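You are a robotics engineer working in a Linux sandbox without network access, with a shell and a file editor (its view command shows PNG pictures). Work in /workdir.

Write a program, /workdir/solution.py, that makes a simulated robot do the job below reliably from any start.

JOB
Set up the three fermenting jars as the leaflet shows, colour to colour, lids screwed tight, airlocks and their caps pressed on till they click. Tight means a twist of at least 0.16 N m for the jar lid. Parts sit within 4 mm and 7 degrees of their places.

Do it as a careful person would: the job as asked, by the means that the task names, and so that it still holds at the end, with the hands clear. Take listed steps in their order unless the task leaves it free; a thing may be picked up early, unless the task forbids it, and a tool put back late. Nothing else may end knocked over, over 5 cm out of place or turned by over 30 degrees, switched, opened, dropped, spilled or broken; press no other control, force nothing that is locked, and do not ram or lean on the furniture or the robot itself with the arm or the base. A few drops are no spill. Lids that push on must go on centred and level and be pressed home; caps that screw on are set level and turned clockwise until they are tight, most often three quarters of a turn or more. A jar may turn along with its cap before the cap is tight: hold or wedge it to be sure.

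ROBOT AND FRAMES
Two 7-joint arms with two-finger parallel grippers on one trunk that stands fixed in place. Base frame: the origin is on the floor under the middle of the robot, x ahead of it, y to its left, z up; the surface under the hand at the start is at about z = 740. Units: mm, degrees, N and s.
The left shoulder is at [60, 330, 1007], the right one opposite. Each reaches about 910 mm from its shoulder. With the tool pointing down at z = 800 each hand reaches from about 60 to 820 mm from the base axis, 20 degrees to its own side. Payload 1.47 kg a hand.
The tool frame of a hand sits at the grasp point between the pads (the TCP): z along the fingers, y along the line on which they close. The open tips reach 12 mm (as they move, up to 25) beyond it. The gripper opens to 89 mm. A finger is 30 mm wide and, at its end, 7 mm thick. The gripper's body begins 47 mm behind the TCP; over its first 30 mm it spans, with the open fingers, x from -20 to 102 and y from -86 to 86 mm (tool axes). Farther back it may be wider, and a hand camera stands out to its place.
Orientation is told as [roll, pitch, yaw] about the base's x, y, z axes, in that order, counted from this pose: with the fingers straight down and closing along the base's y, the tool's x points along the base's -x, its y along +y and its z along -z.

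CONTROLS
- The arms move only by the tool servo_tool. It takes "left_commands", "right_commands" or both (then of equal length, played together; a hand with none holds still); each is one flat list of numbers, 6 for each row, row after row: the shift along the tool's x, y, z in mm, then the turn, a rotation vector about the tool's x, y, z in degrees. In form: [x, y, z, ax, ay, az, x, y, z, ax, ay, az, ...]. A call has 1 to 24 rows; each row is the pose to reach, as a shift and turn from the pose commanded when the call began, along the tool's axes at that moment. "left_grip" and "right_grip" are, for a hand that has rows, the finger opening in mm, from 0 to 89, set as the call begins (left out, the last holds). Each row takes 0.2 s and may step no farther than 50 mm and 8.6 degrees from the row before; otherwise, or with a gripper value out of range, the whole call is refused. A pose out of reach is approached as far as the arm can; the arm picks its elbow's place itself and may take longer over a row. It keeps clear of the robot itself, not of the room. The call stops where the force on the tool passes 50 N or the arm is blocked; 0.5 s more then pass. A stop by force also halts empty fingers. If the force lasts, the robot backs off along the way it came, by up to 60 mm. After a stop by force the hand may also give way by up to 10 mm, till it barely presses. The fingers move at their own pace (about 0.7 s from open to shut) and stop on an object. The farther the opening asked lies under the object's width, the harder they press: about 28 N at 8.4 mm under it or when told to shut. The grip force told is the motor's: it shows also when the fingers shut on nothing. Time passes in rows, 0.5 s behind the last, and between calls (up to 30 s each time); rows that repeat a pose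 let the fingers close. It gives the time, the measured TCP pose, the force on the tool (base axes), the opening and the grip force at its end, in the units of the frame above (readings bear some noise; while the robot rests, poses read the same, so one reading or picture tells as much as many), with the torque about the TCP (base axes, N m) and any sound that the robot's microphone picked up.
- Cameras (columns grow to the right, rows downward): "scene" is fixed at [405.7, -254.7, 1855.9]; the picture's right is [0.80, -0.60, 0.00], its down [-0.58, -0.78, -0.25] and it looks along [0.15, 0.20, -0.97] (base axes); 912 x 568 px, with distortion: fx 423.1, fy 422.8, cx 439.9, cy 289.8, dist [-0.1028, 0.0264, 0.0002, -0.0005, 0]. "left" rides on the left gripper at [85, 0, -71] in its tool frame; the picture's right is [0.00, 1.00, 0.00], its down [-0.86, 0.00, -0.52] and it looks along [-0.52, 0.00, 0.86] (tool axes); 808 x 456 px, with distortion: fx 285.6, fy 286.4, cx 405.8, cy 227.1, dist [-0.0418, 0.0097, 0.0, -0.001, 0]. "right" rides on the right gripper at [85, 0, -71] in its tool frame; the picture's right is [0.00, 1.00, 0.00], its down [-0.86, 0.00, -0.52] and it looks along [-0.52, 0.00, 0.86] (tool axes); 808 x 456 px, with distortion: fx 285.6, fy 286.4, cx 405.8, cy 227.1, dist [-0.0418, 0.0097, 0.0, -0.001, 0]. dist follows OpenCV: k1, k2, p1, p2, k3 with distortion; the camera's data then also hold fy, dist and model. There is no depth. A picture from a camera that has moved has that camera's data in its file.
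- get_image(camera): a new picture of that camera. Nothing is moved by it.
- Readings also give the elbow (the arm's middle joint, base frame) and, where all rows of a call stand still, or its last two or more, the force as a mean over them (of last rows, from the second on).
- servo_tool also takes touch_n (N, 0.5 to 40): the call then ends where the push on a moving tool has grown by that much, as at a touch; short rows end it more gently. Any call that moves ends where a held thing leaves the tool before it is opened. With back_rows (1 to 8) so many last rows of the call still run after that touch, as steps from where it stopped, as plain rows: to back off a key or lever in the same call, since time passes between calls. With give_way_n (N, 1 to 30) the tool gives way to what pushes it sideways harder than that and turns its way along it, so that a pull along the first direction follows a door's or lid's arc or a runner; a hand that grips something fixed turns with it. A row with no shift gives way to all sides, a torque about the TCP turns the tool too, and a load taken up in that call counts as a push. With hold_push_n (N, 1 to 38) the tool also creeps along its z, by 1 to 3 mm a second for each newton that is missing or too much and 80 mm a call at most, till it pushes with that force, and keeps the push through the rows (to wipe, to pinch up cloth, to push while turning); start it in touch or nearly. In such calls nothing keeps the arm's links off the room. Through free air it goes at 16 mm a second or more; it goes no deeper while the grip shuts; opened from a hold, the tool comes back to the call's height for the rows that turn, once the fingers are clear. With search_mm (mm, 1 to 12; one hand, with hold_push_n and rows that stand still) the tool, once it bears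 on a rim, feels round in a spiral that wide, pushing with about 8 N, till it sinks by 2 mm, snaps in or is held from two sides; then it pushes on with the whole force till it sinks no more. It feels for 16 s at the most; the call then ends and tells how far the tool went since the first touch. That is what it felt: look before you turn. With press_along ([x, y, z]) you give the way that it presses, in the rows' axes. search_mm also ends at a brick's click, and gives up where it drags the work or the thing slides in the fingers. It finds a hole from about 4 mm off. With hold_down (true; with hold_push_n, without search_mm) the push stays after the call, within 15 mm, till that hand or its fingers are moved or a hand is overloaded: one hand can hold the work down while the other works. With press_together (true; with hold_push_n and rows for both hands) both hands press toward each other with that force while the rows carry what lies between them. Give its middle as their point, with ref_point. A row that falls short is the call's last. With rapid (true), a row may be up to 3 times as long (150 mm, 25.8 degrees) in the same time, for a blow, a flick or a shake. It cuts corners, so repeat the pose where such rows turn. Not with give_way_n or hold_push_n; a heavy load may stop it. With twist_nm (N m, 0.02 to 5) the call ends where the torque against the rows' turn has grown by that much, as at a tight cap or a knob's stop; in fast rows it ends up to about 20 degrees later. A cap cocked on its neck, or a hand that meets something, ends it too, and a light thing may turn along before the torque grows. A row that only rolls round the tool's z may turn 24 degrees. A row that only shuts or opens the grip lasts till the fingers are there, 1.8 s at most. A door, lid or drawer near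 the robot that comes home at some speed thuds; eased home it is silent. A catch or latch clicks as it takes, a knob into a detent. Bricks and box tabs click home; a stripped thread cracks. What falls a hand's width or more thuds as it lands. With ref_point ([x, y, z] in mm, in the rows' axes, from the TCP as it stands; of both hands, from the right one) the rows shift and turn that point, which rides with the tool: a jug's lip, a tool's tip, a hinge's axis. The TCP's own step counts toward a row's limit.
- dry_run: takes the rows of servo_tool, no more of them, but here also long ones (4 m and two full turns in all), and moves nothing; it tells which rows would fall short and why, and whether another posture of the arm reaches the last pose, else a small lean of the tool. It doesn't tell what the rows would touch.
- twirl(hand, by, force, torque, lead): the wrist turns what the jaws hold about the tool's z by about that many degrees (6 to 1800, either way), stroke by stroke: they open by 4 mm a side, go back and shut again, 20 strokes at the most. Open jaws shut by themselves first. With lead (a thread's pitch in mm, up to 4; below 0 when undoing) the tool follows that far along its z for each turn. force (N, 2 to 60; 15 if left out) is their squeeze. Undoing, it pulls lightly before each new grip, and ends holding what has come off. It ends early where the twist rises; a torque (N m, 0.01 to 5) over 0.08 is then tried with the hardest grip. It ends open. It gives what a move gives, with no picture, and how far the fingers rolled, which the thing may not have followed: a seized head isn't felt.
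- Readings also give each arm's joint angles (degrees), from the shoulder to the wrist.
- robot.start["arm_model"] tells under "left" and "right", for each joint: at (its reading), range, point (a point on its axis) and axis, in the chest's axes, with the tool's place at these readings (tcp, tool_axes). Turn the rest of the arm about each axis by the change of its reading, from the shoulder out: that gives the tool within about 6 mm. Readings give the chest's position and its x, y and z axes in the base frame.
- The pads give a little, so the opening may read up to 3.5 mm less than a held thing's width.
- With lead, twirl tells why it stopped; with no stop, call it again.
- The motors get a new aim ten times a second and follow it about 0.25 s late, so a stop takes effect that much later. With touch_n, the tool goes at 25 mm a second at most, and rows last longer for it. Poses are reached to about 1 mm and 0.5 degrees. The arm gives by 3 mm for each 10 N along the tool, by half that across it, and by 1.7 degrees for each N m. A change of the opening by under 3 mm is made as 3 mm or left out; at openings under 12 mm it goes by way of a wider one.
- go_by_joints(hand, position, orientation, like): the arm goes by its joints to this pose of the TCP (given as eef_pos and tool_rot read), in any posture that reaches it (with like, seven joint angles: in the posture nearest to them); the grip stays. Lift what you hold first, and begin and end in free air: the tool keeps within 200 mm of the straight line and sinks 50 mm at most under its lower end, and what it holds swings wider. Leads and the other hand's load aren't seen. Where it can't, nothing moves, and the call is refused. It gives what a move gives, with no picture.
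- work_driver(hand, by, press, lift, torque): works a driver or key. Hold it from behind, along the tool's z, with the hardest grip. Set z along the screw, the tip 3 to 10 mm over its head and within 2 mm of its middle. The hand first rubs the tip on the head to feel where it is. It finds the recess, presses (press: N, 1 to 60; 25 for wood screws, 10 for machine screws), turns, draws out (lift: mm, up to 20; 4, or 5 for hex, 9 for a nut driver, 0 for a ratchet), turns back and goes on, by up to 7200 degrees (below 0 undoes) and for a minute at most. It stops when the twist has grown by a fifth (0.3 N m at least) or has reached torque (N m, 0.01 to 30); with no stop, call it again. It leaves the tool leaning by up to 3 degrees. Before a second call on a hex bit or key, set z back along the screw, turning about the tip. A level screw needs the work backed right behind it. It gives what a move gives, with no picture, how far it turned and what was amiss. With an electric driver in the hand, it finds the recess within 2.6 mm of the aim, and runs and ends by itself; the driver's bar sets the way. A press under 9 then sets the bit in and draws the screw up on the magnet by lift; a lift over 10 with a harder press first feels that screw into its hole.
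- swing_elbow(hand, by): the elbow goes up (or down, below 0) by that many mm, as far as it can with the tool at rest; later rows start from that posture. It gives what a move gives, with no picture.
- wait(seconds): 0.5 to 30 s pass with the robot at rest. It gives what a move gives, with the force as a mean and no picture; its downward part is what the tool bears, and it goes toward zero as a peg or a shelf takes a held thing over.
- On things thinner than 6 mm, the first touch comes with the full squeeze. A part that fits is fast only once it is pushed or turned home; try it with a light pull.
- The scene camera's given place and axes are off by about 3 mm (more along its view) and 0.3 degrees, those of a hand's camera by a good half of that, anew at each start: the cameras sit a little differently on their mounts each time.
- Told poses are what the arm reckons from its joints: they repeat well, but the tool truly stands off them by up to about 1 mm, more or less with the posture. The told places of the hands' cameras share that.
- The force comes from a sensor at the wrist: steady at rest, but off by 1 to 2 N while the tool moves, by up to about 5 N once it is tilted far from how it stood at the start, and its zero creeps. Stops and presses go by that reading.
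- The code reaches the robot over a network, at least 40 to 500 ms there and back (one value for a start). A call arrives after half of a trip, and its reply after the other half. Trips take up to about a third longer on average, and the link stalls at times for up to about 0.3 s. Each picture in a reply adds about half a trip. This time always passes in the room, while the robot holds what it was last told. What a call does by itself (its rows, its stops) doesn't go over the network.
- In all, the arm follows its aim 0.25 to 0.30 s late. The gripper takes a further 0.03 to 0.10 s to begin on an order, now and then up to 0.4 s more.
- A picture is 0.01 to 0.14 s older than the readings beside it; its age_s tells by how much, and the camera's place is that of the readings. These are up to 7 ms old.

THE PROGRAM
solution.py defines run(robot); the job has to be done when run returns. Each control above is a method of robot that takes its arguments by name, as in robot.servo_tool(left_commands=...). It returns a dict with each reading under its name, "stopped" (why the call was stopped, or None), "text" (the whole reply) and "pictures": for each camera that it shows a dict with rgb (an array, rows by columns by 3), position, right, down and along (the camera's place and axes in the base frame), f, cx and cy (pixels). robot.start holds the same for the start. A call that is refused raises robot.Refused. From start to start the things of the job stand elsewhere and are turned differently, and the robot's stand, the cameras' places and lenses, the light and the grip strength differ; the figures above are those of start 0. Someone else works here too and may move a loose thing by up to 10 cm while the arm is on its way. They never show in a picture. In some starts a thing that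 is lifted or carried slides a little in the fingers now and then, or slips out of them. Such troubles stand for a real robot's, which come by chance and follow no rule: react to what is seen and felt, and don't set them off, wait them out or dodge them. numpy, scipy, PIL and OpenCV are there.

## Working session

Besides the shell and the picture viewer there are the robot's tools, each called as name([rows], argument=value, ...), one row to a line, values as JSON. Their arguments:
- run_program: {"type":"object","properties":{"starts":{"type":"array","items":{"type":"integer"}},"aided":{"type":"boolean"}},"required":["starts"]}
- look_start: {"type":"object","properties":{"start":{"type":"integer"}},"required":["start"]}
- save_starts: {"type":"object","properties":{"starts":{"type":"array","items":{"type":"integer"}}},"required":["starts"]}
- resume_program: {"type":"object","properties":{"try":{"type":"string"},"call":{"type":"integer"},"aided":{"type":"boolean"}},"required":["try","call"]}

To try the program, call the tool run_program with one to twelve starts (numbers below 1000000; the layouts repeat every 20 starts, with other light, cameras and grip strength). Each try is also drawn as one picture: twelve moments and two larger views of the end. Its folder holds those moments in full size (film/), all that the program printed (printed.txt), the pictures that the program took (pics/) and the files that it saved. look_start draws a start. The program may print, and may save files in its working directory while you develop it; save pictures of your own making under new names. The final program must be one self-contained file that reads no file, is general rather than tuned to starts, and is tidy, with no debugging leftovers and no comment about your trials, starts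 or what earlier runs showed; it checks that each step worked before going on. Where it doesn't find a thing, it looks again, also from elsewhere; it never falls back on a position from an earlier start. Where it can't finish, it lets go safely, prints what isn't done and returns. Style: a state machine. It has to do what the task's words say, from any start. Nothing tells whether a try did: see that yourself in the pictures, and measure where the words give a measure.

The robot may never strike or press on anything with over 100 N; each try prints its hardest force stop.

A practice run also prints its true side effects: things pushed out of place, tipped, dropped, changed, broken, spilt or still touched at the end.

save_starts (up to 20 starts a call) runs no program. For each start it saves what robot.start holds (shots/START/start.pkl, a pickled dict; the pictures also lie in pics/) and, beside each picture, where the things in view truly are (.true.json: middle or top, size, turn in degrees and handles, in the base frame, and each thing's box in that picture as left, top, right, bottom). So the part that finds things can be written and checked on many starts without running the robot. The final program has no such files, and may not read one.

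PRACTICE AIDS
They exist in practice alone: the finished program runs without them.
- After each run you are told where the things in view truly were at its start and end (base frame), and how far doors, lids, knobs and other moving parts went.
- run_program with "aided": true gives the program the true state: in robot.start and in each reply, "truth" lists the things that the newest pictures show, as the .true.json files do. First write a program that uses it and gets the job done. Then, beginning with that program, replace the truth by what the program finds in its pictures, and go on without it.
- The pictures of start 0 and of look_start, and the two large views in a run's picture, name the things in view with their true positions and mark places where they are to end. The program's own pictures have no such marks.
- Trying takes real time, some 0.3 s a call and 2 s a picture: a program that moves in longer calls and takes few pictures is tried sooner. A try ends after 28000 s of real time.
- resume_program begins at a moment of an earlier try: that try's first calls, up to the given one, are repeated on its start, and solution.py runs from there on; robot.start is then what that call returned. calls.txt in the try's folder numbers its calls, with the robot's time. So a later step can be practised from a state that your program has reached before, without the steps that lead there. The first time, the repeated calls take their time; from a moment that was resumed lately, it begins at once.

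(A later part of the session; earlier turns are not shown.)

```bash
cd /workdir; wc -l src/*; cat build.sh; cat dev/footer.py; cat src/a_base* src/b_shapes*
```

```text
  113 src/a_base.py
  242 src/b_shapes.py
  372 src/c_vision.py
  176 src/d_world.py
  341 src/e_arm.py
  208 src/f_plan.py
  379 src/g_job.py
 1831 total
#!/bin/bash
# build.sh [dev [skip steps]]
cd /workdir
cat src/[a-g]_*.py > solution.py
if [ "$1" = dev ]; then echo -e "\n\nSKIP_STEPS = [$2]" >> solution.py; cat dev/footer.py >> solution.py; fi
python3 -m py_compile solution.py && python3 -m pyflakes solution.py 2>/dev/null; wc -l solution.py


# ---- development hooks
import pickle, time, traceback
np.set_printoptions(suppress=True, linewidth=200, precision=1)
DEV = dict(job=None, n=0, clock=0, truth=None, state='', skip=SKIP_STEPS)
_read = Arm.read
def read(self, reply):
    _read(self, reply)
    DEV['clock'] = reply.get('clock', 0); DEV['reply'] = reply
    extra = [l[:150] for l in reply['text'].split('\n') if l.startswith(('heard', 'stopped', 'fingers', 'strokes', 'short', 'row', 'note')) and 'as much as was asked' not in l]
    if extra: print('      *', extra)
    return reply
Arm.read = read
def brief(a):
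    yaw, lean = yaw_and_lean(a.at[:3, :3])
    return f"{a.side[0]} {a.at[:3,3]} yaw {yaw:.0f} lean {norm(lean):.0f} o {a.opening} j {np.round(a.joints).astype(int).tolist()}"
_look = Arm.look
def look(self):
    shot = _look(self); job = DEV['job']; w = job.world; DEV['n'] += 1
    p = dict(shot.picture); p['rgb'] = cv2.imencode('.png', p['rgb'])[1]
    task = job.task
    pickle.dump(dict(pic=p, side=self.side, at=self.at, joints=self.joints, opening=self.opening, error=self.camera.error, colours=self.camera.table_colours[:], state=DEV['state'],
                     poses=[None if t.pose is None else t.pose.copy() for t in w.things], on_stand=[w.things.index(t) for t in w.on_stand], table=w.table,
                     part=w.things.index(task.part) if task and task.part else None, support=w.things.index(task.support) if task else None,
                     hold=self.hold if self.load else None, truth=DEV['truth']), open(f"x{DEV['n']:03d}_{DEV['state']}.pkl", 'wb'))
    return shot
Arm.look = look
def off_truth(t):
    T = DEV['truth']
    if not T or t.pose is None: return ''
    T = [q for q in T if t.name.split()[-1].replace('airlock', 'cup') in q['name'].split()[-1]] or T
    near = min(T, key=lambda q: norm(t.middle - q['centre']))
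    if norm(np.array(near['centre']) - t.middle) > 40: return ''
    return f" true-est {np.array(near['centre']) - t.middle}" + (f" tilt {near.get('tilt')}" if near.get('tilt') else '')
_lower = Arm.lower
def lower(self, goal, force, step=4.0):
    before = self.at[:3, 3] - goal[:3, 3]
    r = _lower(self, goal, force, step); task = DEV['job'].task
    h = f"part-goal {self.load.pose[:3,3] - task.goal[:3,3]}" if self.load else ''
    print(f"      lower {force:.0f} from {before} to {self.at[:3,3] - goal[:3,3]} touch {r} {h} F {self.force} M {DEV['reply'][self.side + '_moment']} o {self.opening}")
    return r
Arm.lower = lower
_check = Arm.check_load
def check_load(self, shot):
    before = self.hold; r = _check(self, shot)
    d = np.r_[apply(self.hold, self.load.shape.middle) - apply(before, self.load.shape.middle), turn_vector(self.hold[:3, :3] @ before[:3, :3].T)]
    print(f"      x{DEV['n']} in hand {self.load.name} {d} score {edge_scores([shot], self.load.shape, self.load.pose, self.world.known(self.load))[0]:.2f}{off_truth(self.load)}"); return r
Arm.check_load = check_load
_measure = World.measure
def measure(self, thing, shots, *a, **k):
    before = thing.pose; r = _measure(self, thing, shots, *a, **k); task = DEV['job'].task
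    if not r or thing is not self.stand and task and thing in (task.part, task.support) or norm(thing.middle - apply(before, thing.shape.middle)) > 1.2:
        print(f"      x{DEV['n']} measure {thing.name} {r} {thing.score:.2f} moved {apply(thing.pose, thing.shape.middle) - apply(before, thing.shape.middle)} {turn_vector(thing.pose[:3,:3] @ before[:3,:3].T)}{off_truth(thing)}")
    return r
World.measure = measure
_sits = World.sits
def sits(self, part, *a):
    r = _sits(self, part, *a); print(f"      x{DEV['n']} sits {part.name} {r} {part.score:.2f}{off_truth(part)}"); return r
World.sits = sits
_seek = World.seek
def seek(self, things, *a, **k):
    todo = [t for t in things if t.pose is None]; _seek(self, things, *a, **k)
    if todo: print('      seek', '; '.join(f"{t.name} " + ('-' if t.pose is None else f"{t.middle[:2].round()} {t.score:.2f}" + (f" TIPPED {t.tipped:.0f}" if t.fallen else '')) for t in todo))
World.seek = seek
_straighten = Arm.straighten
def straighten(self):
    j = self.joints; _straighten(self); print('      straighten', j.round(), '->', brief(self))
Arm.straighten = straighten
_raise = Arm.raise_elbow
def raise_elbow(self):
    j = self.joints; _raise(self)
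    if j is not self.joints: print('      elbow', j.round(), '->', self.joints.round())
Arm.raise_elbow = raise_elbow
def logged(name):
    old = getattr(Job, name)
    def state(self):
        DEV['job'], DEV['state'] = self, name
        if 'get' not in DEV:
            DEV['get'] = self.robot.get_image
            def get_image(**k):
                r = DEV['get'](**k); DEV['truth'] = r.get('truth'); return r
            self.robot.get_image = get_image
        r = old(self); task = self.task
        if name == 'finish': import resource; print('MB', resource.getrusage(resource.RUSAGE_SELF).ru_maxrss // 1000, 'cpu', time.process_time())
        if name == 'survey':
            print('table', self.world.table.ravel(), 'cameras', [np.round(a.camera.error, 2).tolist() for a in self.arms], 'missing', [t.name for t in self.world.missing()])
            for step in DEV['skip']:
                for t in self.steps[step]: t.done, t.part = True, t.parts[0]; self.inspected = True
        if name == 'plan' and r == self.approach:
            c = self.choice
            print(f"== {DEV['clock']:.0f} cpu {time.process_time():.0f} {task.part.name} at {task.part.middle} -> {task.support.name}: {c.arm.side} w {c.width} cost {c.cost:.1f} leans {[round(angle_between(f[:3,2], -UP)) for f in c.frames]} psi {[round(c.arm.linkage.twist(f)) for f in c.frames]}" + ('' if self.spot is None else f" VIA {self.spot[:3,3]}"))
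        elif name not in ('choose', 'fasten', 'plan', 'release'):
            print(f"   {DEV['clock']:.0f} {name} {brief(self.arm)}")
        return r
    setattr(Job, name, state)
for name in 'survey search choose plan approach grasp set_down carry seat release fasten screw press verify inspect recover finish'.split():
    logged(name)
"""Sets up three fermenting jars as the leaflet shows.

The job is a state machine (class Job). It surveys the table with the hand cameras, calibrates
them on what it has found, and works through the leaflet: jars, weights, lids, airlock cups,
bells, caps, slate and tamper. Each part is looked at, picked, checked in the hand, fitted and
checked in its place. Parts that no single grip can take to their place are first set down nearer.

Units are mm, degrees and N. Poses are 4 x 4 matrices in the base frame.
"""
import itertools
from collections import Counter, namedtuple
from contextlib import suppress
from dataclasses import dataclass
from functools import cache, cached_property

import cv2
import numpy as np
from scipy.spatial.transform import Rotation

TABLE = 740.0
UP = np.array([0.0, 0.0, 1.0])
TOOL_DOWN = np.diag([-1.0, 1.0, -1.0])


class Trouble(Exception):
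    """A step did not go as planned."""


# ---------------------------------------------------------------- geometry

def turn(vector):
    return Rotation.from_rotvec(np.asarray(vector, float), degrees=True).as_matrix()


def turn_vector(matrix):
    return Rotation.from_matrix(matrix).as_rotvec(degrees=True)


def orthogonal(matrix):
    left, _, right = np.linalg.svd(matrix)
    return left @ right


def pose(place=(0, 0, 0), axes=None):
    result = np.eye(4)
    result[:3, 3] = place
    if axes is not None:
        result[:3, :3] = axes
    return result


def upright(place, yaw=0.0):
    return pose(place, turn(UP * yaw))


def inverse(frame):
    return pose(-frame[:3, :3].T @ frame[:3, 3], frame[:3, :3].T)


def apply(frame, points):
    return np.asarray(points, float) @ frame[:3, :3].T + frame[:3, 3]


def shifted(frame, by):
    return pose(frame[:3, 3] + by, frame[:3, :3])


def nudged(frame, step):
    """The frame after a shift and a turn (six numbers) along its own axes."""
    return frame @ pose(step[:3], turn(step[3:]))


def step_between(start, end):
    change = inverse(start) @ end
    return np.r_[change[:3, 3], turn_vector(change[:3, :3])]


def norm(vectors):
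    return np.linalg.norm(vectors, axis=-1)


def unit(vectors):
    return vectors / np.maximum(norm(vectors), 1e-9)[..., None]


def wrap(angle, period=360.0):
    return (angle + period / 2) % period - period / 2


def heading(vector):
    return np.degrees(np.arctan2(vector[..., 1], vector[..., 0]))


def towards(angle):
    return np.array([np.cos(np.radians(angle)), np.sin(np.radians(angle)), 0.0])


def angle_between(first, second):
    return np.degrees(np.arccos(np.clip(np.sum(unit(first) * unit(second), -1), -1, 1)))


def swing(start, end):
    """The smallest turn that takes one direction to another, as a rotation vector."""
    return unit(np.cross(start, end)) * angle_between(start, end)


def tool_axes(yaw, lean=(0, 0, 0)):
    return turn(lean) @ turn(UP * yaw) @ TOOL_DOWN


def yaw_and_lean(axes):
    lean = swing(-UP, axes[:, 2])
    return heading(-(turn(-lean) @ axes)[:, 0]), lean


# ---------------------------------------------------------------- shapes

# A solid is a rectangle (core: its half sizes) widened by a radius that varies with the height.
Solid = namedtuple("Solid", "profile core centre glass")


def turned(*profile, glass=False):
    return Solid(np.array(profile, float), np.zeros(2), np.zeros(2), glass)


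def block(size, low, high, corner=0.5, centre=(0, 0), glass=False):
    return Solid(np.array([(corner, low), (corner, high)], float), np.array(size) / 2 - corner,
                 np.array(centre, float), glass)


def circle(radius, height, centre=(0, 0)):
    return Solid(np.array([(radius, height)], float), np.zeros(2), np.array(centre, float), False)


def oblong(size, height, centre=(0, 0)):
    return Solid(np.array([(0.5, height)]), np.array(size) / 2 - 0.5, np.array(centre, float), False)


def dots(radius, height, count=6):
    return [radius * towards(angle) + UP * height for angle in np.arange(count) * 360 / count]


def rims(solid, spacing):
    """Points and tangents along the level edges of a solid."""
    for radius, height in solid.profile:
        middle = np.r_[solid.centre, height]
        core = np.r_[solid.core, 0]
        count = 4 * int(np.clip(round(1.6 * radius / spacing), 1 if core.any() else 3, 10))
        for angle in (np.arange(count if radius > 2 else 0) + 0.5) * 360 / count:
            out = towards(angle)
            yield middle + np.sign(out) * core + radius * out, np.cross(UP, out)
        for angle in (0, 90, 180, 270):
            out, along = towards(angle), towards(angle + 90)
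            half = abs(along @ core)
            count = int(2 * half / spacing + 0.5)
            for share in (np.arange(count) + 0.5) / max(count, 1) * 2 - 1:
                yield middle + out * (abs(out @ core) + radius) + along * half * share, along


def flanks(solid, eye, spacing):
    """Points and tangents along the sides of a solid's silhouette, as seen from the eye."""
    corners = list(itertools.product((-1, 1), repeat=2)) if solid.core.any() else [(0, 0)]
    for (low_radius, low), (high_radius, high) in zip(solid.profile, solid.profile[1:]):
        count = int((high - low) / spacing + 0.5)
        shares = (np.arange(count)[:, None] + 0.5) / max(count, 1)
        for corner in corners if count else ():
            middle = np.r_[solid.centre + solid.core * corner, 0]
            radius = low_radius + (high_radius - low_radius) * (eye[2] - low) / (high - low)
            distance = norm((eye - middle)[:2])
            for side in (-1, 1) if abs(radius) < distance else ():
                out = towards(heading(eye - middle) + side * np.degrees(np.arccos(radius / distance)))
                if np.all(out[:2] * corner >= 0):
                    start = middle + low_radius * out + UP * low
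                    line = middle + high_radius * out + UP * high - start
                    yield start + shares * line, np.tile(unit(line), (count, 1))


class Shape:
    """Solids, coloured spots and further edges on them (marks).

    The rest is how it is laid out on the table, the falls are turns in which it may come to lie.
    The landings are how it may be set down; a flat shape drops back to its rest from a slant.
    The period is the smallest turn about its z after which it looks the same, 0 if it is round.
    """

    def __init__(self, solids, spots, marks=(), rest=np.eye(4), falls=(), flat=False, period=0,
                 spacing=4.0):
        self.solids, self.rest, self.period, self.spacing = solids, rest, period, spacing
        self.spots = [(colour, np.array(points, float)) for colour, points in spots]
        edges = [edge for solid in (*solids, *marks) for edge in rims(solid, spacing)]
        self.points, self.tangents = np.array(edges).transpose(1, 0, 2)
        self.middle = (self.points.min(0) + self.points.max(0)) / 2
        self.size = norm(self.points - self.middle).max()
        self.falls = [self.resting(turn(fall)) for fall in falls]
        self.landings = [rest] + [self.resting(turn((0, tilt, 0))) for tilt in (25, 50, 90) if flat]

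    def resting(self, axes):
        """The pose with given axes in which it touches a table, with its middle over the origin."""
        return pose(-np.r_[(axes @ self.middle)[:2], (self.points @ axes[2]).min()], axes)

    def edges(self, eye):
        sides = [side for solid in self.solids for side in flanks(solid, eye, self.spacing)]
        return [np.concatenate(parts) for parts in zip((self.points, self.tangents), *sides)]

    def hides(self, points):
        hidden = np.zeros(points.shape[:-1], bool)
        height = points[..., 2]
        for solid in self.solids:
            if not solid.glass:
                radii, heights = solid.profile.T
                out = (np.abs(points[..., :2] - solid.centre) - solid.core).clip(0)
                hidden |= ((norm(out) < np.interp(height, heights, radii) - 0.3)
                           & (height > heights[0] + 0.1) & (height < heights[-1] - 0.1))
        return hidden

    def distance(self, points):
        """How far points lie outside the shape; below zero within it."""
        distance = np.inf
        for solid in self.solids:
            radii, heights = solid.profile.T
            out = norm((np.abs(points[..., :2] - solid.centre) - solid.core).clip(0)) - radii.max()
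            over = np.maximum(heights[0] - points[..., 2], points[..., 2] - heights[-1])
            own = np.hypot(out.clip(0), over.clip(0)) + np.minimum(np.maximum(out, over), 0)
            distance = np.minimum(distance, own)
        return distance


ON_SIDE, UPSIDE_DOWN = (0, 90, 0), (0, 180, 0)
COLOURS = ("green", "purple", "orange")
FILLINGS = {"green": "cabbage", "purple": "beetroot", "orange": "carrot"}
POCKETS = {"green": -76.0, "purple": 0.0, "orange": 76.0}
SLOT, HOLE = -138.0, 136.3

STAND = Shape(
    [block((334, 88.3), 0, 29.5, centre=(0, -4.9))],
    [(colour, [(POCKETS[colour] + x, -40, 30) for x in (-16, 0, 16)])
     for colour in ("purple", "green", "orange")]
    + [("brown", [(x, y, 30) for x in (-160, -114, 114, 160) for y in (-35, 28)])],
    [*(oblong((58.4, 58.4), 29.5, (x, 0)) for x in POCKETS.values()),
     *(oblong((48, 10), 29.8, (x, -40)) for x in POCKETS.values()),
     oblong((42, 22.2), 29.5, (SLOT, 0)), circle(16.7, 29.5, (HOLE, 0))],
    period=360, spacing=8)
RACK = Shape(
    [block((194.5, 43.2), 0, 15.5)], [("shade", [(x, 0, 14) for x in (-70, 0, 70)])],
    [circle(5.2, 15.5, (x, 0)) for x in (-70, 0, 70)], period=180, spacing=7)
LEAFLET = Shape(
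    [block((420, 2), 0, 300)],
    [("paper", [(x, 0, z) for x in np.linspace(-195, 195, 7) for z in np.linspace(15, 285, 5)])],
    rest=pose((0, 0, 2), turn((-30, 0, 0))), period=360, spacing=12)
WEIGHT = Shape(
    [turned((18, 1.5), (18, 9)), turned((6.9, 9), (6.9, 23.7))],
    [("stone", dots(12, 10) + [(0, 0, 24)])], falls=[(0, 127, 0)], flat=True, spacing=3)
BELL = Shape([turned((9.4, 0), (9.4, 30.3))], [("white", dots(5, 31) + [(0, 0, 14), (0, 0, 22)])],
             falls=[ON_SIDE], spacing=3)
SLATE = Shape(
    [block((39.6, 19.8), 0, 21.8), block((45.6, 5.8), 22.3, 59.8)],
    [("black", [(x, 0, z) for x in (-15, 0, 15) for z in (30, 54)])],
    falls=[ON_SIDE, (100, 0, 0)], period=180)
TAMPER = Shape(
    [turned((14.8, 0), (14.8, 35.5), (9, 46)), turned((9, 46), (9, 97.7)),
     turned((9, 97.7), (12, 104), (12, 110.3), (8, 117))],
    [("walnut", [(0, 0, z) for z in (10, 30, 55, 80, 105)])], falls=[(0, 92, 0)], spacing=5)


def jar_shape(colour):
    return Shape(
        [block((50, 50), 6, 46, 4.3), block((55.4, 55.4), 0, 60, 9, glass=True),
         turned((23, 60), (23, 76), glass=True)],
        [(FILLINGS[colour], list(itertools.product((-18, 18), (-18, 18), (14, 28, 42))))],
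        falls=[ON_SIDE], period=90, spacing=5)


def lid_shape(colour):
    return Shape([turned((26, 0), (26, 14.8)), turned((9, 14.8), (9, 22.5))],
                 [(colour, dots(19, 14.5, 8)), ("black", [(0, 0, 20)])],
                 [circle(4.8, 22.5), circle(23.7, 0)], falls=[ON_SIDE, UPSIDE_DOWN], flat=True)


def cup_shape(colour):
    return Shape(
        [turned((4.2, 0), (4.2, 10)), turned((6.8, 10), (6.8, 21.8)),
         turned((6.8, 21.8), (16.8, 26.7), (16.8, 71.8))],
        [(colour, [(0, 0, z) for z in (4, 10, 16, 22, 46)] + dots(11, 27, 4) + dots(11, 68, 4))],
        [circle(16.8, 64)], rest=pose((-36, 0, 17), turn(ON_SIDE)), spacing=3)


def cap_shape(colour):
    return Shape([turned((19.7, 0), (19.7, 11.5))], [(colour, dots(14, 12) + [(0, 0, 12)])],
                 [circle(17.3, 0)], falls=[ON_SIDE, UPSIDE_DOWN], flat=True, spacing=3)


class Thing:
    def __init__(self, name, shape):
        self.name, self.shape = name, shape
        self.pose, self.score = None, 0.0

    @property
    def middle(self):
        return apply(self.pose, self.shape.middle)

    @property
    def tipped(self):
        """By how much it leans otherwise than it was laid out."""
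        return abs(angle_between(self.pose[2, :3], UP) - angle_between(self.shape.rest[2, :3], UP))

    @property
    def fallen(self):
        return self.tipped > 45

    def distance(self, points):
        return self.shape.distance(apply(inverse(self.pose), points))


# ---------------------------------------------------------------- the hand

CAMERA_MOUNT = pose((85, 0, -70.5), turn((0, -31.1, 0)) @ turn((0, 0, 90)))


def fingertip(opening):
    """How far the fingers reach beyond the TCP."""
    return np.sqrt(55 ** 2 - (opening - 17) ** 2 / 4) - 29.8


def prism(across, corners):
    """The corners (2 x 2 x 2 x 3) of a piece with four given corners in the tool's y and z."""
    return np.array([[(x, *corner) for corner in corners] for x in across], float).reshape(2, 2, 2, 3)


def box(across, along, deep):
    return prism(across, list(itertools.product(along, deep)))


def finger_pieces(opening):
    half, tip = opening / 2, fingertip(opening)
    elbow = (57 + opening / 3, -28 - opening * 0.42)
    pieces = [box((-15, 15), (half, half + 7), (tip - 13, tip)),
              box((-15, 15), (half, half + 13), (tip - 37, tip - 13)),
              box((-12, 12), (half + 2, half + 20), (tip - 58, tip - 37)),
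              prism((-10, 10), [(half + 6, tip - 50), (half + 20, tip - 38), (15, -80), elbow])]
    return pieces + [piece * (1, -1, 1) for piece in pieces]


BODY_PIECES = [box((-22, 33), (-38, 38), (-65, -45)), box((-38, 38), (-56, 56), (-150, -65)),
               box((-57, -30), (-18, 18), (-115, -78)), box((33, 116), (-18, 18), (-100, -58))]


def skin(piece, spacing):
    """Points all over the surface of a piece."""
    shares = [np.linspace(0, 1, 2 + int(norm(np.diff(piece, axis=axis)).max() / spacing))
              for axis in range(3)]
    weights = [np.stack([1 - share, share], 1) for share in shares]
    lattice = np.einsum("ia,jb,kc,abcd->ijkd", *weights, piece)
    outer = np.ones(lattice.shape[:3], bool)
    outer[1:-1, 1:-1, 1:-1] = False
    return lattice[outer]
```

```bash
cd /workdir; cat src/c_vision* src/d_world*
```

```text
# ---------------------------------------------------------------- pictures

# Colours relative to the table's: a stretch in log(red / green) and log(blue / green), how far
# a colour may lie from it, and the range of its log brightness.
PALETTE = {
    "table": ((-0.02, -0.04), (0.0, 0.04), 0.04, (-0.4, 0.3)),
    "green": ((-0.68, -0.33), (-0.38, -0.05), 0.12, (-1.6, 0.3)),
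    "purple": ((0.32, 0.85), (0.12, 0.60), 0.11, (-1.6, 0.3)),
    "orange": ((0.50, -0.62), (0.24, -0.22), 0.09, (-0.9, 0.4)),
    "cabbage": ((-0.23, -0.22), (-0.15, 0.00), 0.05, (-0.7, 0.5)),
    "beetroot": ((0.15, 0.22), (0.90, 0.60), 0.13, (-1.8, -0.25)),
    "carrot": ((0.15, -0.12), (0.42, -0.60), 0.10, (-0.9, 0.3)),
    "brown": ((0.11, -0.04), (0.20, -0.18), 0.05, (-0.8, 0.1)),
    "walnut": ((0.26, -0.03), (0.40, -0.22), 0.08, (-1.6, -0.5)),
    "stone": ((-0.06, 0.11), (-0.10, 0.18), 0.035, (-0.5, 0.5)),
    "white": ((-0.11, 0.23), (-0.15, 0.29), 0.04, (0.05, 1.0)),
    "paper": ((-0.08, 0.17), (-0.15, 0.28), 0.05, (-0.7, 0.8)),
    "black": ((-0.12, 0.25), (0.00, 0.05), 0.18, (-4.0, -0.6)),
    "shade": ((0.00, 0.00), (0.25, -0.25), 0.20, (-4.0, -0.6)),
}
SIGHT_STEPS = np.cumsum(np.linspace(1.2, 12, 26))
STILL = np.zeros((1, 3))
ON_TABLE = np.array([8, 8, 0.01, 0.01, 0.01, 15])
FREE = np.array([4, 4, 4, 5, 5, 10])
MOUNT_SLACK = np.array([1.5, 1.5, 3.0, 0.2, 0.2, 0.2])


def sample(image, pixels):
    """The image at pixels (rows x columns x 2), interpolated."""
    return cv2.remap(image, pixels.astype(np.float32), None, cv2.INTER_LINEAR)


class Camera:
    """What has been learnt about a camera: how it sits on its mount, and the table's colour."""

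    def __init__(self):
        self.error = np.zeros(6)
        self.table_colours = []


class Shot:
    """A picture from a hand's camera."""

    def __init__(self, picture, camera, opening):
        self.camera, self.picture = camera, picture
        axes = np.transpose([picture[name] for name in ("right", "down", "along")])
        self.told = pose(picture["position"], orthogonal(axes))
        self.tones = self.rgb() @ np.float32([[0.3, 0.8, 0.4], [0.5, -0.8, 0.4], [0.2, 0, -0.8]])
        self.recalibrate()
        self.clear = self.mask_hand(opening)
        self.note_table()
        self.likeness = {}

    def rgb(self):
        return cv2.GaussianBlur(self.picture["rgb"].astype(np.float32), (0, 0), 0.7)

    def recalibrate(self):
        self.pose = nudged(self.told, self.camera.error)
        self.place = self.pose[:3, 3]

    def through_lens(self, local):
        picture = self.picture
        k1, k2, p1, p2, k3 = picture["dist"]
        depth = np.maximum(local[..., 2], 0.35 * norm(local) + 1e-6)
        x, y = local[..., 0] / depth, local[..., 1] / depth
        square = x * x + y * y
        scale = 1 + square * (k1 + square * (k2 + square * k3))
        return np.stack(
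            [picture["cx"] + picture["f"] * (x * scale + 2 * p1 * x * y + p2 * (square + 2 * x * x)),
             picture["cy"] + picture["fy"] * (y * scale + p1 * (square + 2 * y * y) + 2 * p2 * x * y)],
            -1)

    def project(self, points):
        return self.through_lens((points - self.place) @ self.pose[:3, :3])

    def slopes(self, points):
        """How the pixels of points move with them (points x 2 x 3)."""
        moved = self.project(points[:, None] + 0.1 * np.eye(3)) - self.project(points)[:, None]
        return 10 * moved.transpose(0, 2, 1)

    def mask_hand(self, opening):
        mask = np.zeros(self.tones.shape[:2], np.uint8)
        mask[3:-24, 3:-3] = 1
        for piece in finger_pieces(opening):
            pixels = self.through_lens(apply(inverse(CAMERA_MOUNT), skin(piece, 30)))
            cv2.fillConvexPoly(mask, cv2.convexHull(pixels.round().astype(np.int32)), 0)
        return cv2.erode(mask, np.ones((7, 7), np.uint8)).astype(bool)

    def without(self, things):
        """The pixels that show neither the hand nor one of the things."""
        mask = self.clear.astype(np.uint8)
        for thing in things:
            pixels = self.project(apply(thing.pose, thing.shape.points))
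            cv2.fillConvexPoly(mask, cv2.convexHull(pixels.round().astype(np.int32)), 0)
        return mask

    def at(self, image, pixels):
        """The image at the nearest pixels; those outside count as its border."""
        columns = pixels[..., 0].round().clip(0, image.shape[1] - 1).astype(int)
        rows = pixels[..., 1].round().clip(0, image.shape[0] - 1).astype(int)
        return image[rows, columns]

    def note_table(self):
        pixels = self.project(table_grid((300, 800), (-450, 450), 10).reshape(-1, 3))
        colours = self.at(self.rgb(), pixels[self.at(self.clear, pixels)])
        if len(colours) > 600:
            self.camera.table_colours.append(np.median(colours, 0))

    @cached_property
    def shades(self):
        """Each pixel's colour and brightness, relative to the table around it."""
        logs = np.log((self.rgb() + 6) / np.float32(np.median(self.camera.table_colours, 0) + 6))
        red, blue, bright = logs[..., 0] - logs[..., 1], logs[..., 2] - logs[..., 1], logs.mean(2)
        table = ((np.hypot(red, blue) < 0.08) & self.clear).astype(np.float32)[::4, ::4]
        around = (cv2.GaussianBlur(bright[::4, ::4] * table, (0, 0), 10)
                  / (cv2.GaussianBlur(table, (0, 0), 10) + 0.01))
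        return np.float16([red, blue, bright - cv2.resize(around, bright.shape[::-1])])

    def colour(self, name):
        """How much each pixel looks like a colour of the palette, from 0 to 255."""
        if name not in self.likeness:
            start, end, width, (dark, light) = PALETTE[name]
            red, blue, bright = np.float32(self.shades)
            red, blue, line = red - start[0], blue - start[1], np.float32(end) - np.float32(start)
            share = ((red * line[0] + blue * line[1]) / (line @ line)).clip(0, 1)
            off = ((red - share * line[0]) ** 2 + (blue - share * line[1]) ** 2) / width ** 2
            off += ((bright - bright.clip(dark, light)) / 0.15) ** 2
            self.likeness[name] = np.uint8(255 * np.exp(-off / 2) * self.clear)
        return self.likeness[name]

    def shows(self, colour, points):
        """How much of a colour shows at points, from 0 to 1."""
        return self.at(self.colour(colour), self.project(points)) / 255

    @cached_property
    def grain(self):
        """The direction of the edges near each pixel as a doubled angle, by their strength."""
        sharp = self.tones - cv2.GaussianBlur(self.tones, (0, 0), 3)
        across, down = (cv2.Sobel(sharp, cv2.CV_32F, *order) / 8 for order in ((1, 0), (0, 1)))
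        xx, yy, xy = (across * across).sum(2), (down * down).sum(2), (across * down).sum(2)
        xx, yy, xy = (cv2.GaussianBlur(part, (0, 0), 1.0) for part in (xx, yy, xy))
        grain = np.stack([xx - yy, 2 * xy], 2) / (xx + yy + 4)[..., None]
        return np.float16(cv2.GaussianBlur(grain, (0, 0), 0.8) * self.clear[..., None])

    def find_edges(self, pixels, normals, reach):
        """How far along each normal the nearest clear edge lies (pixels), and its strength."""
        steps = np.arange(-2 * reach - 3, 2 * reach + 3.5) / 2
        tones = sample(self.tones, pixels[:, None] + normals[:, None] * steps[:, None])
        change, steps = norm(tones[:, 2:] - tones[:, :-2]), steps[2:-2]
        before, middle, after = change[:, :-2], change[:, 1:-1], change[:, 2:]
        strength = np.where((middle >= before) & (middle >= after), middle ** 2 / (middle ** 2 + 25), 0)
        best = np.argmax(strength * middle ** 0.5 * np.exp(-(steps / reach) ** 2), 1)
        chosen = np.arange(len(pixels)), best
        fine = (after - before) / np.maximum(4 * middle - 2 * (before + after), 1e-6)
        return steps[best] + 0.5 * fine[chosen].clip(-0.5, 0.5), strength[chosen]


def table_grid(xs, ys, spacing, height=TABLE):
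    return np.stack(np.meshgrid(np.arange(*xs, spacing), np.arange(*ys, spacing), [height],
                                indexing="ij"), -1)[:, :, 0].astype(float)


# ---------------------------------------------------------------- matching shapes to pictures

Outline = namedtuple("Outline", "points pixels normals share")


def in_sight(shot, points, others):
    """Which points neither the hand nor one of the other things hides."""
    seen = shot.at(shot.clear, shot.project(points))
    rays = unit(shot.place - points)
    for other in others:
        offsets = other.middle - points
        along = np.sum(offsets * rays, 1)
        near = seen & (norm(offsets - along.clip(0)[:, None] * rays) < other.shape.size)
        if near.any():
            spread = along[near, None] + np.linspace(-1, 1, 24) * other.shape.size
            steps = np.hstack([np.tile(SIGHT_STEPS[:8], (near.sum(), 1)), spread.clip(2)])
            probes = points[near, None] + rays[near, None] * steps[..., None]
            seen[near] = ~other.shape.hides(apply(inverse(other.pose), probes)).any(1)
    return seen


def outline(shot, shape, frame, others=()):
    """The edges that a shape shows in a picture, and what share of them isn't hidden."""
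    eye = apply(inverse(frame), shot.place)
    points, tangents = shape.edges(eye)
    facing = ~shape.hides(points[:, None] + unit(eye - points)[:, None] * SIGHT_STEPS[:, None]).any(1)
    points, tangents = apply(frame, points[facing]), tangents[facing] @ frame[:3, :3].T
    seen = in_sight(shot, points, others)
    points, tangents = points[seen], tangents[seen]
    pixels = shot.project(points)
    along = unit(shot.project(points + 0.2 * tangents) - pixels)
    return Outline(points, pixels, along[:, ::-1] * (1, -1), seen.mean())


def worth(shot, shape, frame, others=()):
    """How good a look a picture gives of a shape: whole and near is best."""
    middle = apply(frame, shape.middle)
    points = apply(frame, shape.points[::max(1, len(shape.points) // 24)])
    return in_sight(shot, points, others).mean() ** 2 / max(norm(middle - shot.place), 200) ** 2


def best_shots(shots, shape, frame, others, count):
    values = np.array([worth(shot, shape, frame, others) for shot in shots])
    return [shots[i] for i in np.argsort(-values)[:count] if values[i] > 0.2 * values.max()]


def edge_scores(shots, shape, frame, others, shifts=STILL):
    """How well the edges match, from 0 to 1, for a shape shifted in a number of ways."""
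    edges, count = np.zeros(len(shifts)), 20
    for shot in shots:
        line = outline(shot, shape, frame, others)
        pixels = line.pixels + np.einsum("pij,sj->spi", shot.slopes(line.points), shifts)
        x, y = line.normals.T
        edges += np.einsum("spi,pi->s", shot.at(shot.grain, pixels), np.c_[x * x - y * y, 2 * x * y])
        count += len(x)
    return np.maximum(edges / count, 0)


def scores(shots, shape, frame, others, shifts=STILL):
    """How well edges and colours match together."""
    colours, count = np.zeros(len(shifts)), 1
    for shot, (colour, points) in itertools.product(shots, shape.spots):
        points = apply(frame, points)
        points = points[in_sight(shot, points, others)]
        colours += shot.shows(colour, points + shifts[:, None]).sum(1)
        count += len(points)
    return edge_scores(shots, shape, frame, others, shifts) * np.sqrt(colours / count + 0.02)


def adjust(looks, others, cameras=(), axes=np.eye(3), reaches=(5, 3, 2, 1.5, 1.5)):
    """Moves things, and the given cameras on their mounts, till the edges fit the pictures.

    A look is a thing, its shots and how far it may shift and turn along the given axes.
    """
    slack = np.concatenate([look[2] for look in looks] + [MOUNT_SLACK] * len(cameras))
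    total = np.concatenate([np.zeros(6 * len(looks))] + [camera.error for camera in cameras])
    for reach in reaches:
        normal, pull = np.diag(1 / slack ** 2), -total / slack ** 2
        for index, (thing, shots, _) in enumerate(looks):
            for shot in shots:
                line = outline(shot, thing.shape, thing.pose, [o for o in others if o is not thing])
                if len(line.points) < 6:
                    continue
                offsets, strength = shot.find_edges(line.pixels, line.normals, reach)
                weights = strength / (1 + (2.5 * offsets / reach) ** 2) / (0.5 * reach) ** 2
                slopes = np.einsum("pi,pij->pj", line.normals, shot.slopes(line.points))
                rows = leverage(line.points, slopes, thing.middle, axes)
                columns = 6 * index + np.arange(6)
                if shot.camera in cameras:
                    rows = np.c_[rows, -leverage(line.points, slopes, shot.place, shot.pose[:3, :3])]
                    columns = np.r_[columns, 6 * (len(looks) + cameras.index(shot.camera)) + np.arange(6)]
                normal[np.ix_(columns, columns)] += (rows.T * weights) @ rows
                pull[columns] += rows.T @ (weights * offsets)
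        steps = np.linalg.solve(normal, pull)
        total += steps
        for (thing, _, _), step in zip(looks, steps.reshape(-1, 6)):
            about = pose(thing.middle, axes)
            thing.pose = nudged(about, step) @ inverse(about) @ thing.pose
        for camera, error in zip(cameras, total[6 * len(looks):].reshape(-1, 6)):
            camera.error = error.copy()
        for shot in {shot for look in looks for shot in look[1]}:
            shot.recalibrate()


def leverage(points, slopes, centre, axes):
    return np.c_[slopes @ axes, np.radians(np.cross(points - centre, slopes)) @ axes]


def resting_turns(shape, rest, step):
    """The yaws at which a resting shape looks different, so that its ends move by a step."""
    period = shape.period if abs(rest[2, 2]) > 0.99 else 360
    count = max(1, int(np.radians(period) * shape.size / step))
    return np.arange(count) * period / count


class Chart:
    """What the shots show of an area of the table, where no known thing is in the way."""

    CELL = 4

    def __init__(self, shots, area, known):
        self.shots, self.open = shots, [shot.without(known) for shot in shots]
        self.grid = table_grid(*area, self.CELL)
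        self.sights, self.shares = {}, {}

    def sight(self, level):
        """For each shot the pixels of the grid at a height, and how much each of them counts."""
        if level not in self.sights:
            points = (self.grid + UP * level).astype(np.float32)
            self.sights[level] = []
            for shot, mask in zip(self.shots, self.open):
                pixels = shot.project(points).astype(np.float32)
                near = sample(mask, pixels) * (350 / norm(points - shot.place).clip(300)) ** 3
                self.sights[level].append((shot, pixels, near.astype(np.float32)))
        return self.sights[level]

    def share(self, colour, height):
        """How much of a colour shows at each place of the grid, at some height over the table."""
        level = 14 * round(height / 14)
        if (colour, level) not in self.shares:
            sights = self.sight(level)
            total = sum(near * sample(shot.colour(colour), pixels) for shot, pixels, near in sights)
            share = total / 255 / (0.1 + sum(near for _, _, near in sights))
            self.shares[colour, level] = cv2.GaussianBlur(share, (0, 0), 0.7)
        return self.shares[colour, level]

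    def pattern(self, colour, points):
        """For each place of the grid, the share of a colour at points given relative to it."""
        total = 0.0
        for x, y, height in points:
            shift = np.float32([[1, 0, round(-y / self.CELL)], [0, 1, round(-x / self.CELL)]])
            total += cv2.warpAffine(self.share(colour, height), shift, self.grid.shape[1::-1],
                                    flags=cv2.INTER_NEAREST)
        return total / len(points)

    def seeds(self, shape, rest, count):
        """The places where the colours of a resting shape show best, with table around them."""
        outward = np.array(dots(1, 0, 12))
        extents = apply(rest, shape.points) @ outward.T
        around = (apply(rest, shape.points)[extents.argmax(0)] + 10 * outward) * (1, 1, 0)
        under = apply(rest, 0.8 * shape.points[::8] + 0.2 * shape.middle) * (1, 1, 0)
        peaks = 0.0
        for yaw in resting_turns(shape, rest, 10):
            frame = upright(0, yaw)
            shares = [self.pattern(colour, apply(frame @ rest, points)) + 0.02
                      for colour, points in shape.spots]
            footprint = (self.pattern("table", apply(frame, around))
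                         * (1 - self.pattern("table", apply(frame, under))))
            peaks = np.maximum(peaks, np.prod(shares, 0) ** (1 / len(shares)) * footprint)
        peaks[:6] = peaks[-6:] = peaks[:, :6] = peaks[:, -6:] = 0
        found, least = [], max(0.3 * peaks.max(), 0.015)
        while len(found) < count and peaks.max() > least:
            found.append(self.grid[np.unravel_index(peaks.argmax(), peaks.shape)])
            peaks[norm(self.grid - found[-1]) < 16] = 0
        return found

    def table_area(self):
        """The ranges in x and y over which the table shows."""
        table = self.share("table", 0) > 0.5
        return np.array([np.array(places[count > 0.25 * count.max()][[0, -1]]) for places, count in
                         ((self.grid[:, 0, 0], table.sum(1)), (self.grid[0, :, 1], table.sum(0)))])


def match(shots, shape, rest, place, others, radius=15.0, spacing=2.5):
    """The score and the pose of the best fit of a shape that rests near a place."""
    frames = [upright(place, yaw) @ rest for yaw in resting_turns(shape, rest, 2.5 * spacing)]
    shots = best_shots(shots, shape, frames[0], others, 3)
    if not shots:
        return 0.0, frames[0]
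    frames.sort(key=lambda frame: -colour_share(shots, shape, frame))
    shifts = table_grid((-radius, radius + 1), (-radius, radius + 1), spacing, 0).reshape(-1, 3)
    table = np.array([scores(shots, shape, frame, others, shifts) for frame in frames[:16]])
    turn_index, shift_index = np.unravel_index(table.argmax(), table.shape)
    trial = Thing("trial", shape)
    trial.pose = shifted(frames[turn_index], shifts[shift_index])
    adjust([(trial, shots, ON_TABLE)], others)
    return scores(shots, shape, trial.pose, others)[0], trial.pose


def colour_share(shots, shape, frame):
    return sum(shot.shows(colour, apply(frame, points)).sum()
               for shot in shots for colour, points in shape.spots)


def share_at(shots, colour, points):
    """How much of a colour the shots show at points, on average."""
    return (sum(shot.shows(colour, points) for shot in shots)
            / (0.5 + sum(shot.at(shot.clear, shot.project(points)).astype(int) for shot in shots)))


# ---------------------------------------------------------------- what is where

FOUND = 0.2
MOVED_BY = 130.0
NEARLY_STILL = np.array([2, 2, 0.01, 0.01, 0.01, 1])
IN_POCKET = np.array([0.5, 0.5, 0.3, 0.01, 0.01, 2])
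IN_PLACE = np.array([1, 1, 0.5, 1, 1, 2])


def square(centre, reach):
    return np.array([(middle - reach, middle + reach) for middle in centre[:2]])


class World:
    """The things of the job, as far as they have been found."""

    def __init__(self):
        self.leaflet, self.rack = Thing("leaflet", LEAFLET), Thing("rack", RACK)
        self.stand = Thing("stand", STAND)
        self.jars = [Thing(FILLINGS[c] + " jar", jar_shape(c)) for c in COLOURS]
        self.weights = [Thing("weight", WEIGHT) for _ in COLOURS]
        self.lids = [Thing(c + " lid", lid_shape(c)) for c in COLOURS]
        self.cups = [Thing(c + " airlock", cup_shape(c)) for c in COLOURS]
        self.bells = [Thing("bell", BELL) for _ in COLOURS]
        self.caps = [Thing(c + " cap", cap_shape(c)) for c in COLOURS]
        self.slate, self.tamper = Thing("slate", SLATE), Thing("tamper", TAMPER)
        self.parts = [*self.jars, *self.weights, *self.lids, *self.cups, *self.bells, *self.caps,
                      self.slate, self.tamper]
        self.things = [self.leaflet, self.stand, self.rack, *self.parts]
        self.on_stand = []
        self.table = np.array([(150.0, 1150.0), (-900.0, 900.0)])

    def known(self, *besides):
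        return [thing for thing in self.things if thing.pose is not None and thing not in besides]

    def missing(self):
        return [thing for thing in (self.stand, *self.parts) if thing.pose is None]

    def seek_leaflet(self, shots):
        """Finds the leaning sheet as paper with bare table before its lower edge."""
        paper = apply(LEAFLET.rest, LEAFLET.spots[0][1])
        before = [(x, -15, 0) for x in np.linspace(-200, 200, 9)]
        area, yaws = self.table, np.arange(-130, -49, 20)
        for spacing in (30, 6):
            places = table_grid(*area, spacing).reshape(-1, 1, 3)
            shares = [share_at(shots, "paper", places + apply(upright(0, yaw), paper)).mean(1)
                      * share_at(shots, "table", places + apply(upright(0, yaw), before)).mean(1)
                      for yaw in yaws]
            best_yaw, best_place = np.unravel_index(np.argmax(shares), np.shape(shares))
            place, yaw = places[best_place, 0], yaws[best_yaw]
            area, yaws = square(place, 45), yaw + np.arange(-12, 13, 3)
        if np.max(shares) > 0.12:
            self.leaflet.pose = upright(place, yaw) @ LEAFLET.rest
            adjust([(self.leaflet, shots, ON_TABLE * 3)], [], reaches=(14, 10, 7, 5, 3, 2))

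    def seek(self, things, shots, area=None, spare=3, fallen=False):
        """Gives those things that have no place the best free ones that the shots show."""
        things = [thing for thing in things if thing.pose is None]
        if not things:
            return
        area = self.table if area is None else area.clip(*self.table.T[..., None])
        others, offers = self.known(), []
        chart = Chart(shots, area, others)
        for shape, count in Counter(thing.shape for thing in things).items():
            for rest in (shape.rest, *(shape.falls if fallen else ())):
                for place in chart.seeds(shape, rest, count + spare):
                    offers.append((*match(shots, shape, rest, place, others), shape))
        for score, frame, shape in sorted(offers, key=lambda offer: -offer[0]):
            thing = next((t for t in things if t.shape is shape and t.pose is None), None)
            if thing and score > FOUND and self.is_free(shape, frame):
                thing.pose, thing.score = frame, score

    def seek_all(self, shots):
        if self.leaflet.pose is None:
            self.seek_leaflet(shots)
        self.seek([self.stand], shots)
        for spare in (2, 5, 9):
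            self.seek([self.rack, *self.parts], shots, spare=spare)

    def is_free(self, shape, frame):
        points = apply(frame, np.vstack([(shape.points + shape.middle) / 2, shape.middle]))
        return all(other.distance(points).min() > 0 for other in self.known())

    def calibrate(self, shots):
        """Fits the things near a camera and its place on its mount together."""
        looks = [(thing, [shot for shot in shots if norm(thing.middle - shot.place) < 420], ON_TABLE)
                 for thing in self.known(self.leaflet, *self.on_stand)]
        adjust(looks, self.known(), [shots[0].camera], reaches=(3, 3, 2, 2, 1.5, 1.5))
        for shot in shots:
            shot.recalibrate()

    def measure(self, thing, shots, slack=ON_TABLE, axes=np.eye(3)):
        """Fits a thing anew where it is thought to be. Tells whether it is there."""
        before, others = thing.pose, self.known(thing)
        adjust([(thing, shots, slack)], others, axes=axes)
        thing.score = scores(shots, thing.shape, thing.pose, others)[0]
        if thing.score < FOUND:
            thing.pose = before
        elif thing is self.stand:
            self.carry_along(before)
        return thing.score >= FOUND

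    def carry_along(self, before):
        """Moves the parts on the stand as the stand has moved from an earlier pose."""
        for part in self.on_stand:
            part.pose = self.stand.pose @ inverse(before) @ part.pose

    def follow(self, thing, shots):
        """Finds a loose thing where it was or where it has been moved. Tells whether it did."""
        if self.measure(thing, shots):
            return True
        before, fallen = thing.pose, thing.fallen
        area = square(thing.middle, MOVED_BY + thing.shape.size)
        riders = self.on_stand if thing is self.stand else []
        poses = [rider.pose for rider in riders]
        for unknown in (thing, *riders):
            unknown.pose = None
        self.seek([thing], shots, area, fallen=fallen)
        found = thing.pose is not None
        if not found:
            thing.pose = before
        for rider, frame in zip(riders, poses):
            rider.pose = thing.pose @ inverse(before) @ frame
        return found

    def locate(self, support, shots):
        """Measures the stand, and a part on it. Tells whether the stand is where it was."""
        found, height = self.measure(self.stand, shots, NEARLY_STILL), support.pose[2, 3]
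        if support is not self.stand and self.measure(support, shots, IN_POCKET):
            support.pose[2, 3] = height
        return found

    def sits(self, part, shots, *besides):
        """Whether the shots show a part on the stand where it should be, and upright."""
        self.measure(self.stand, shots, NEARLY_STILL)
        trial, others = Thing("trial", part.shape), self.known(part, *besides)
        trial.pose = part.pose
        adjust([(trial, shots, IN_PLACE)], others)
        part.score = scores(shots, part.shape, trial.pose, others)[0]
        return (part.score > 0.75 * FOUND and norm(trial.middle - part.middle) < 3
                and angle_between(trial.pose[:3, 2], UP) < 4)

    def refresh(self, shot, *besides):
        """Keeps track of the loose things that a picture shows well."""
        for thing in self.known(self.leaflet, *self.on_stand, *besides):
            if worth(shot, thing.shape, thing.pose, self.known(thing)) > 0.5 / 330 ** 2:
                self.follow(thing, [shot])

    def clearance(self, points, *besides):
        """How far each set of points stays from the things, up to 30 mm."""
        flat = points.reshape(-1, 3)
        distances = np.full(len(flat), 30.0)
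        for thing in self.known(*besides):
            extent = apply(thing.pose, thing.shape.points)
            near = np.flatnonzero(flat[:, 2] < extent[:, 2].max() + 30)
            for axis in (0, 1):
                near = near[abs(flat[near, axis] - thing.middle[axis]) < thing.shape.size + 30]
            margin = 12 if thing is self.leaflet else 0
            distances[near] = np.minimum(distances[near], thing.distance(flat[near]) - margin)
        return distances.reshape(points.shape[:-1]).min(-1)

    def roof(self, points, *besides):
        """The height at which points pass over everything, even if it has been moved a little."""
        roof = np.full(len(points), TABLE + 30)
        for thing in self.known(self.leaflet, *besides):
            top = apply(thing.pose, thing.shape.points)[:, 2].max()
            near = norm(points[:, :2] - thing.middle[:2]) < thing.shape.size + 80
            roof[near] = roof[near].clip(top + 14)
        if self.leaflet.pose is not None:
            ground = upright(self.leaflet.pose[:3, 3], heading(self.leaflet.pose[:3, 0]))
            x, y, _ = apply(inverse(ground), points).T
            slope = np.where(abs(x) < 245, TABLE + ((y + 25) * np.tan(np.radians(60))).clip(0, 290), 0)
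            roof = np.maximum(roof, slope)
        return roof
```

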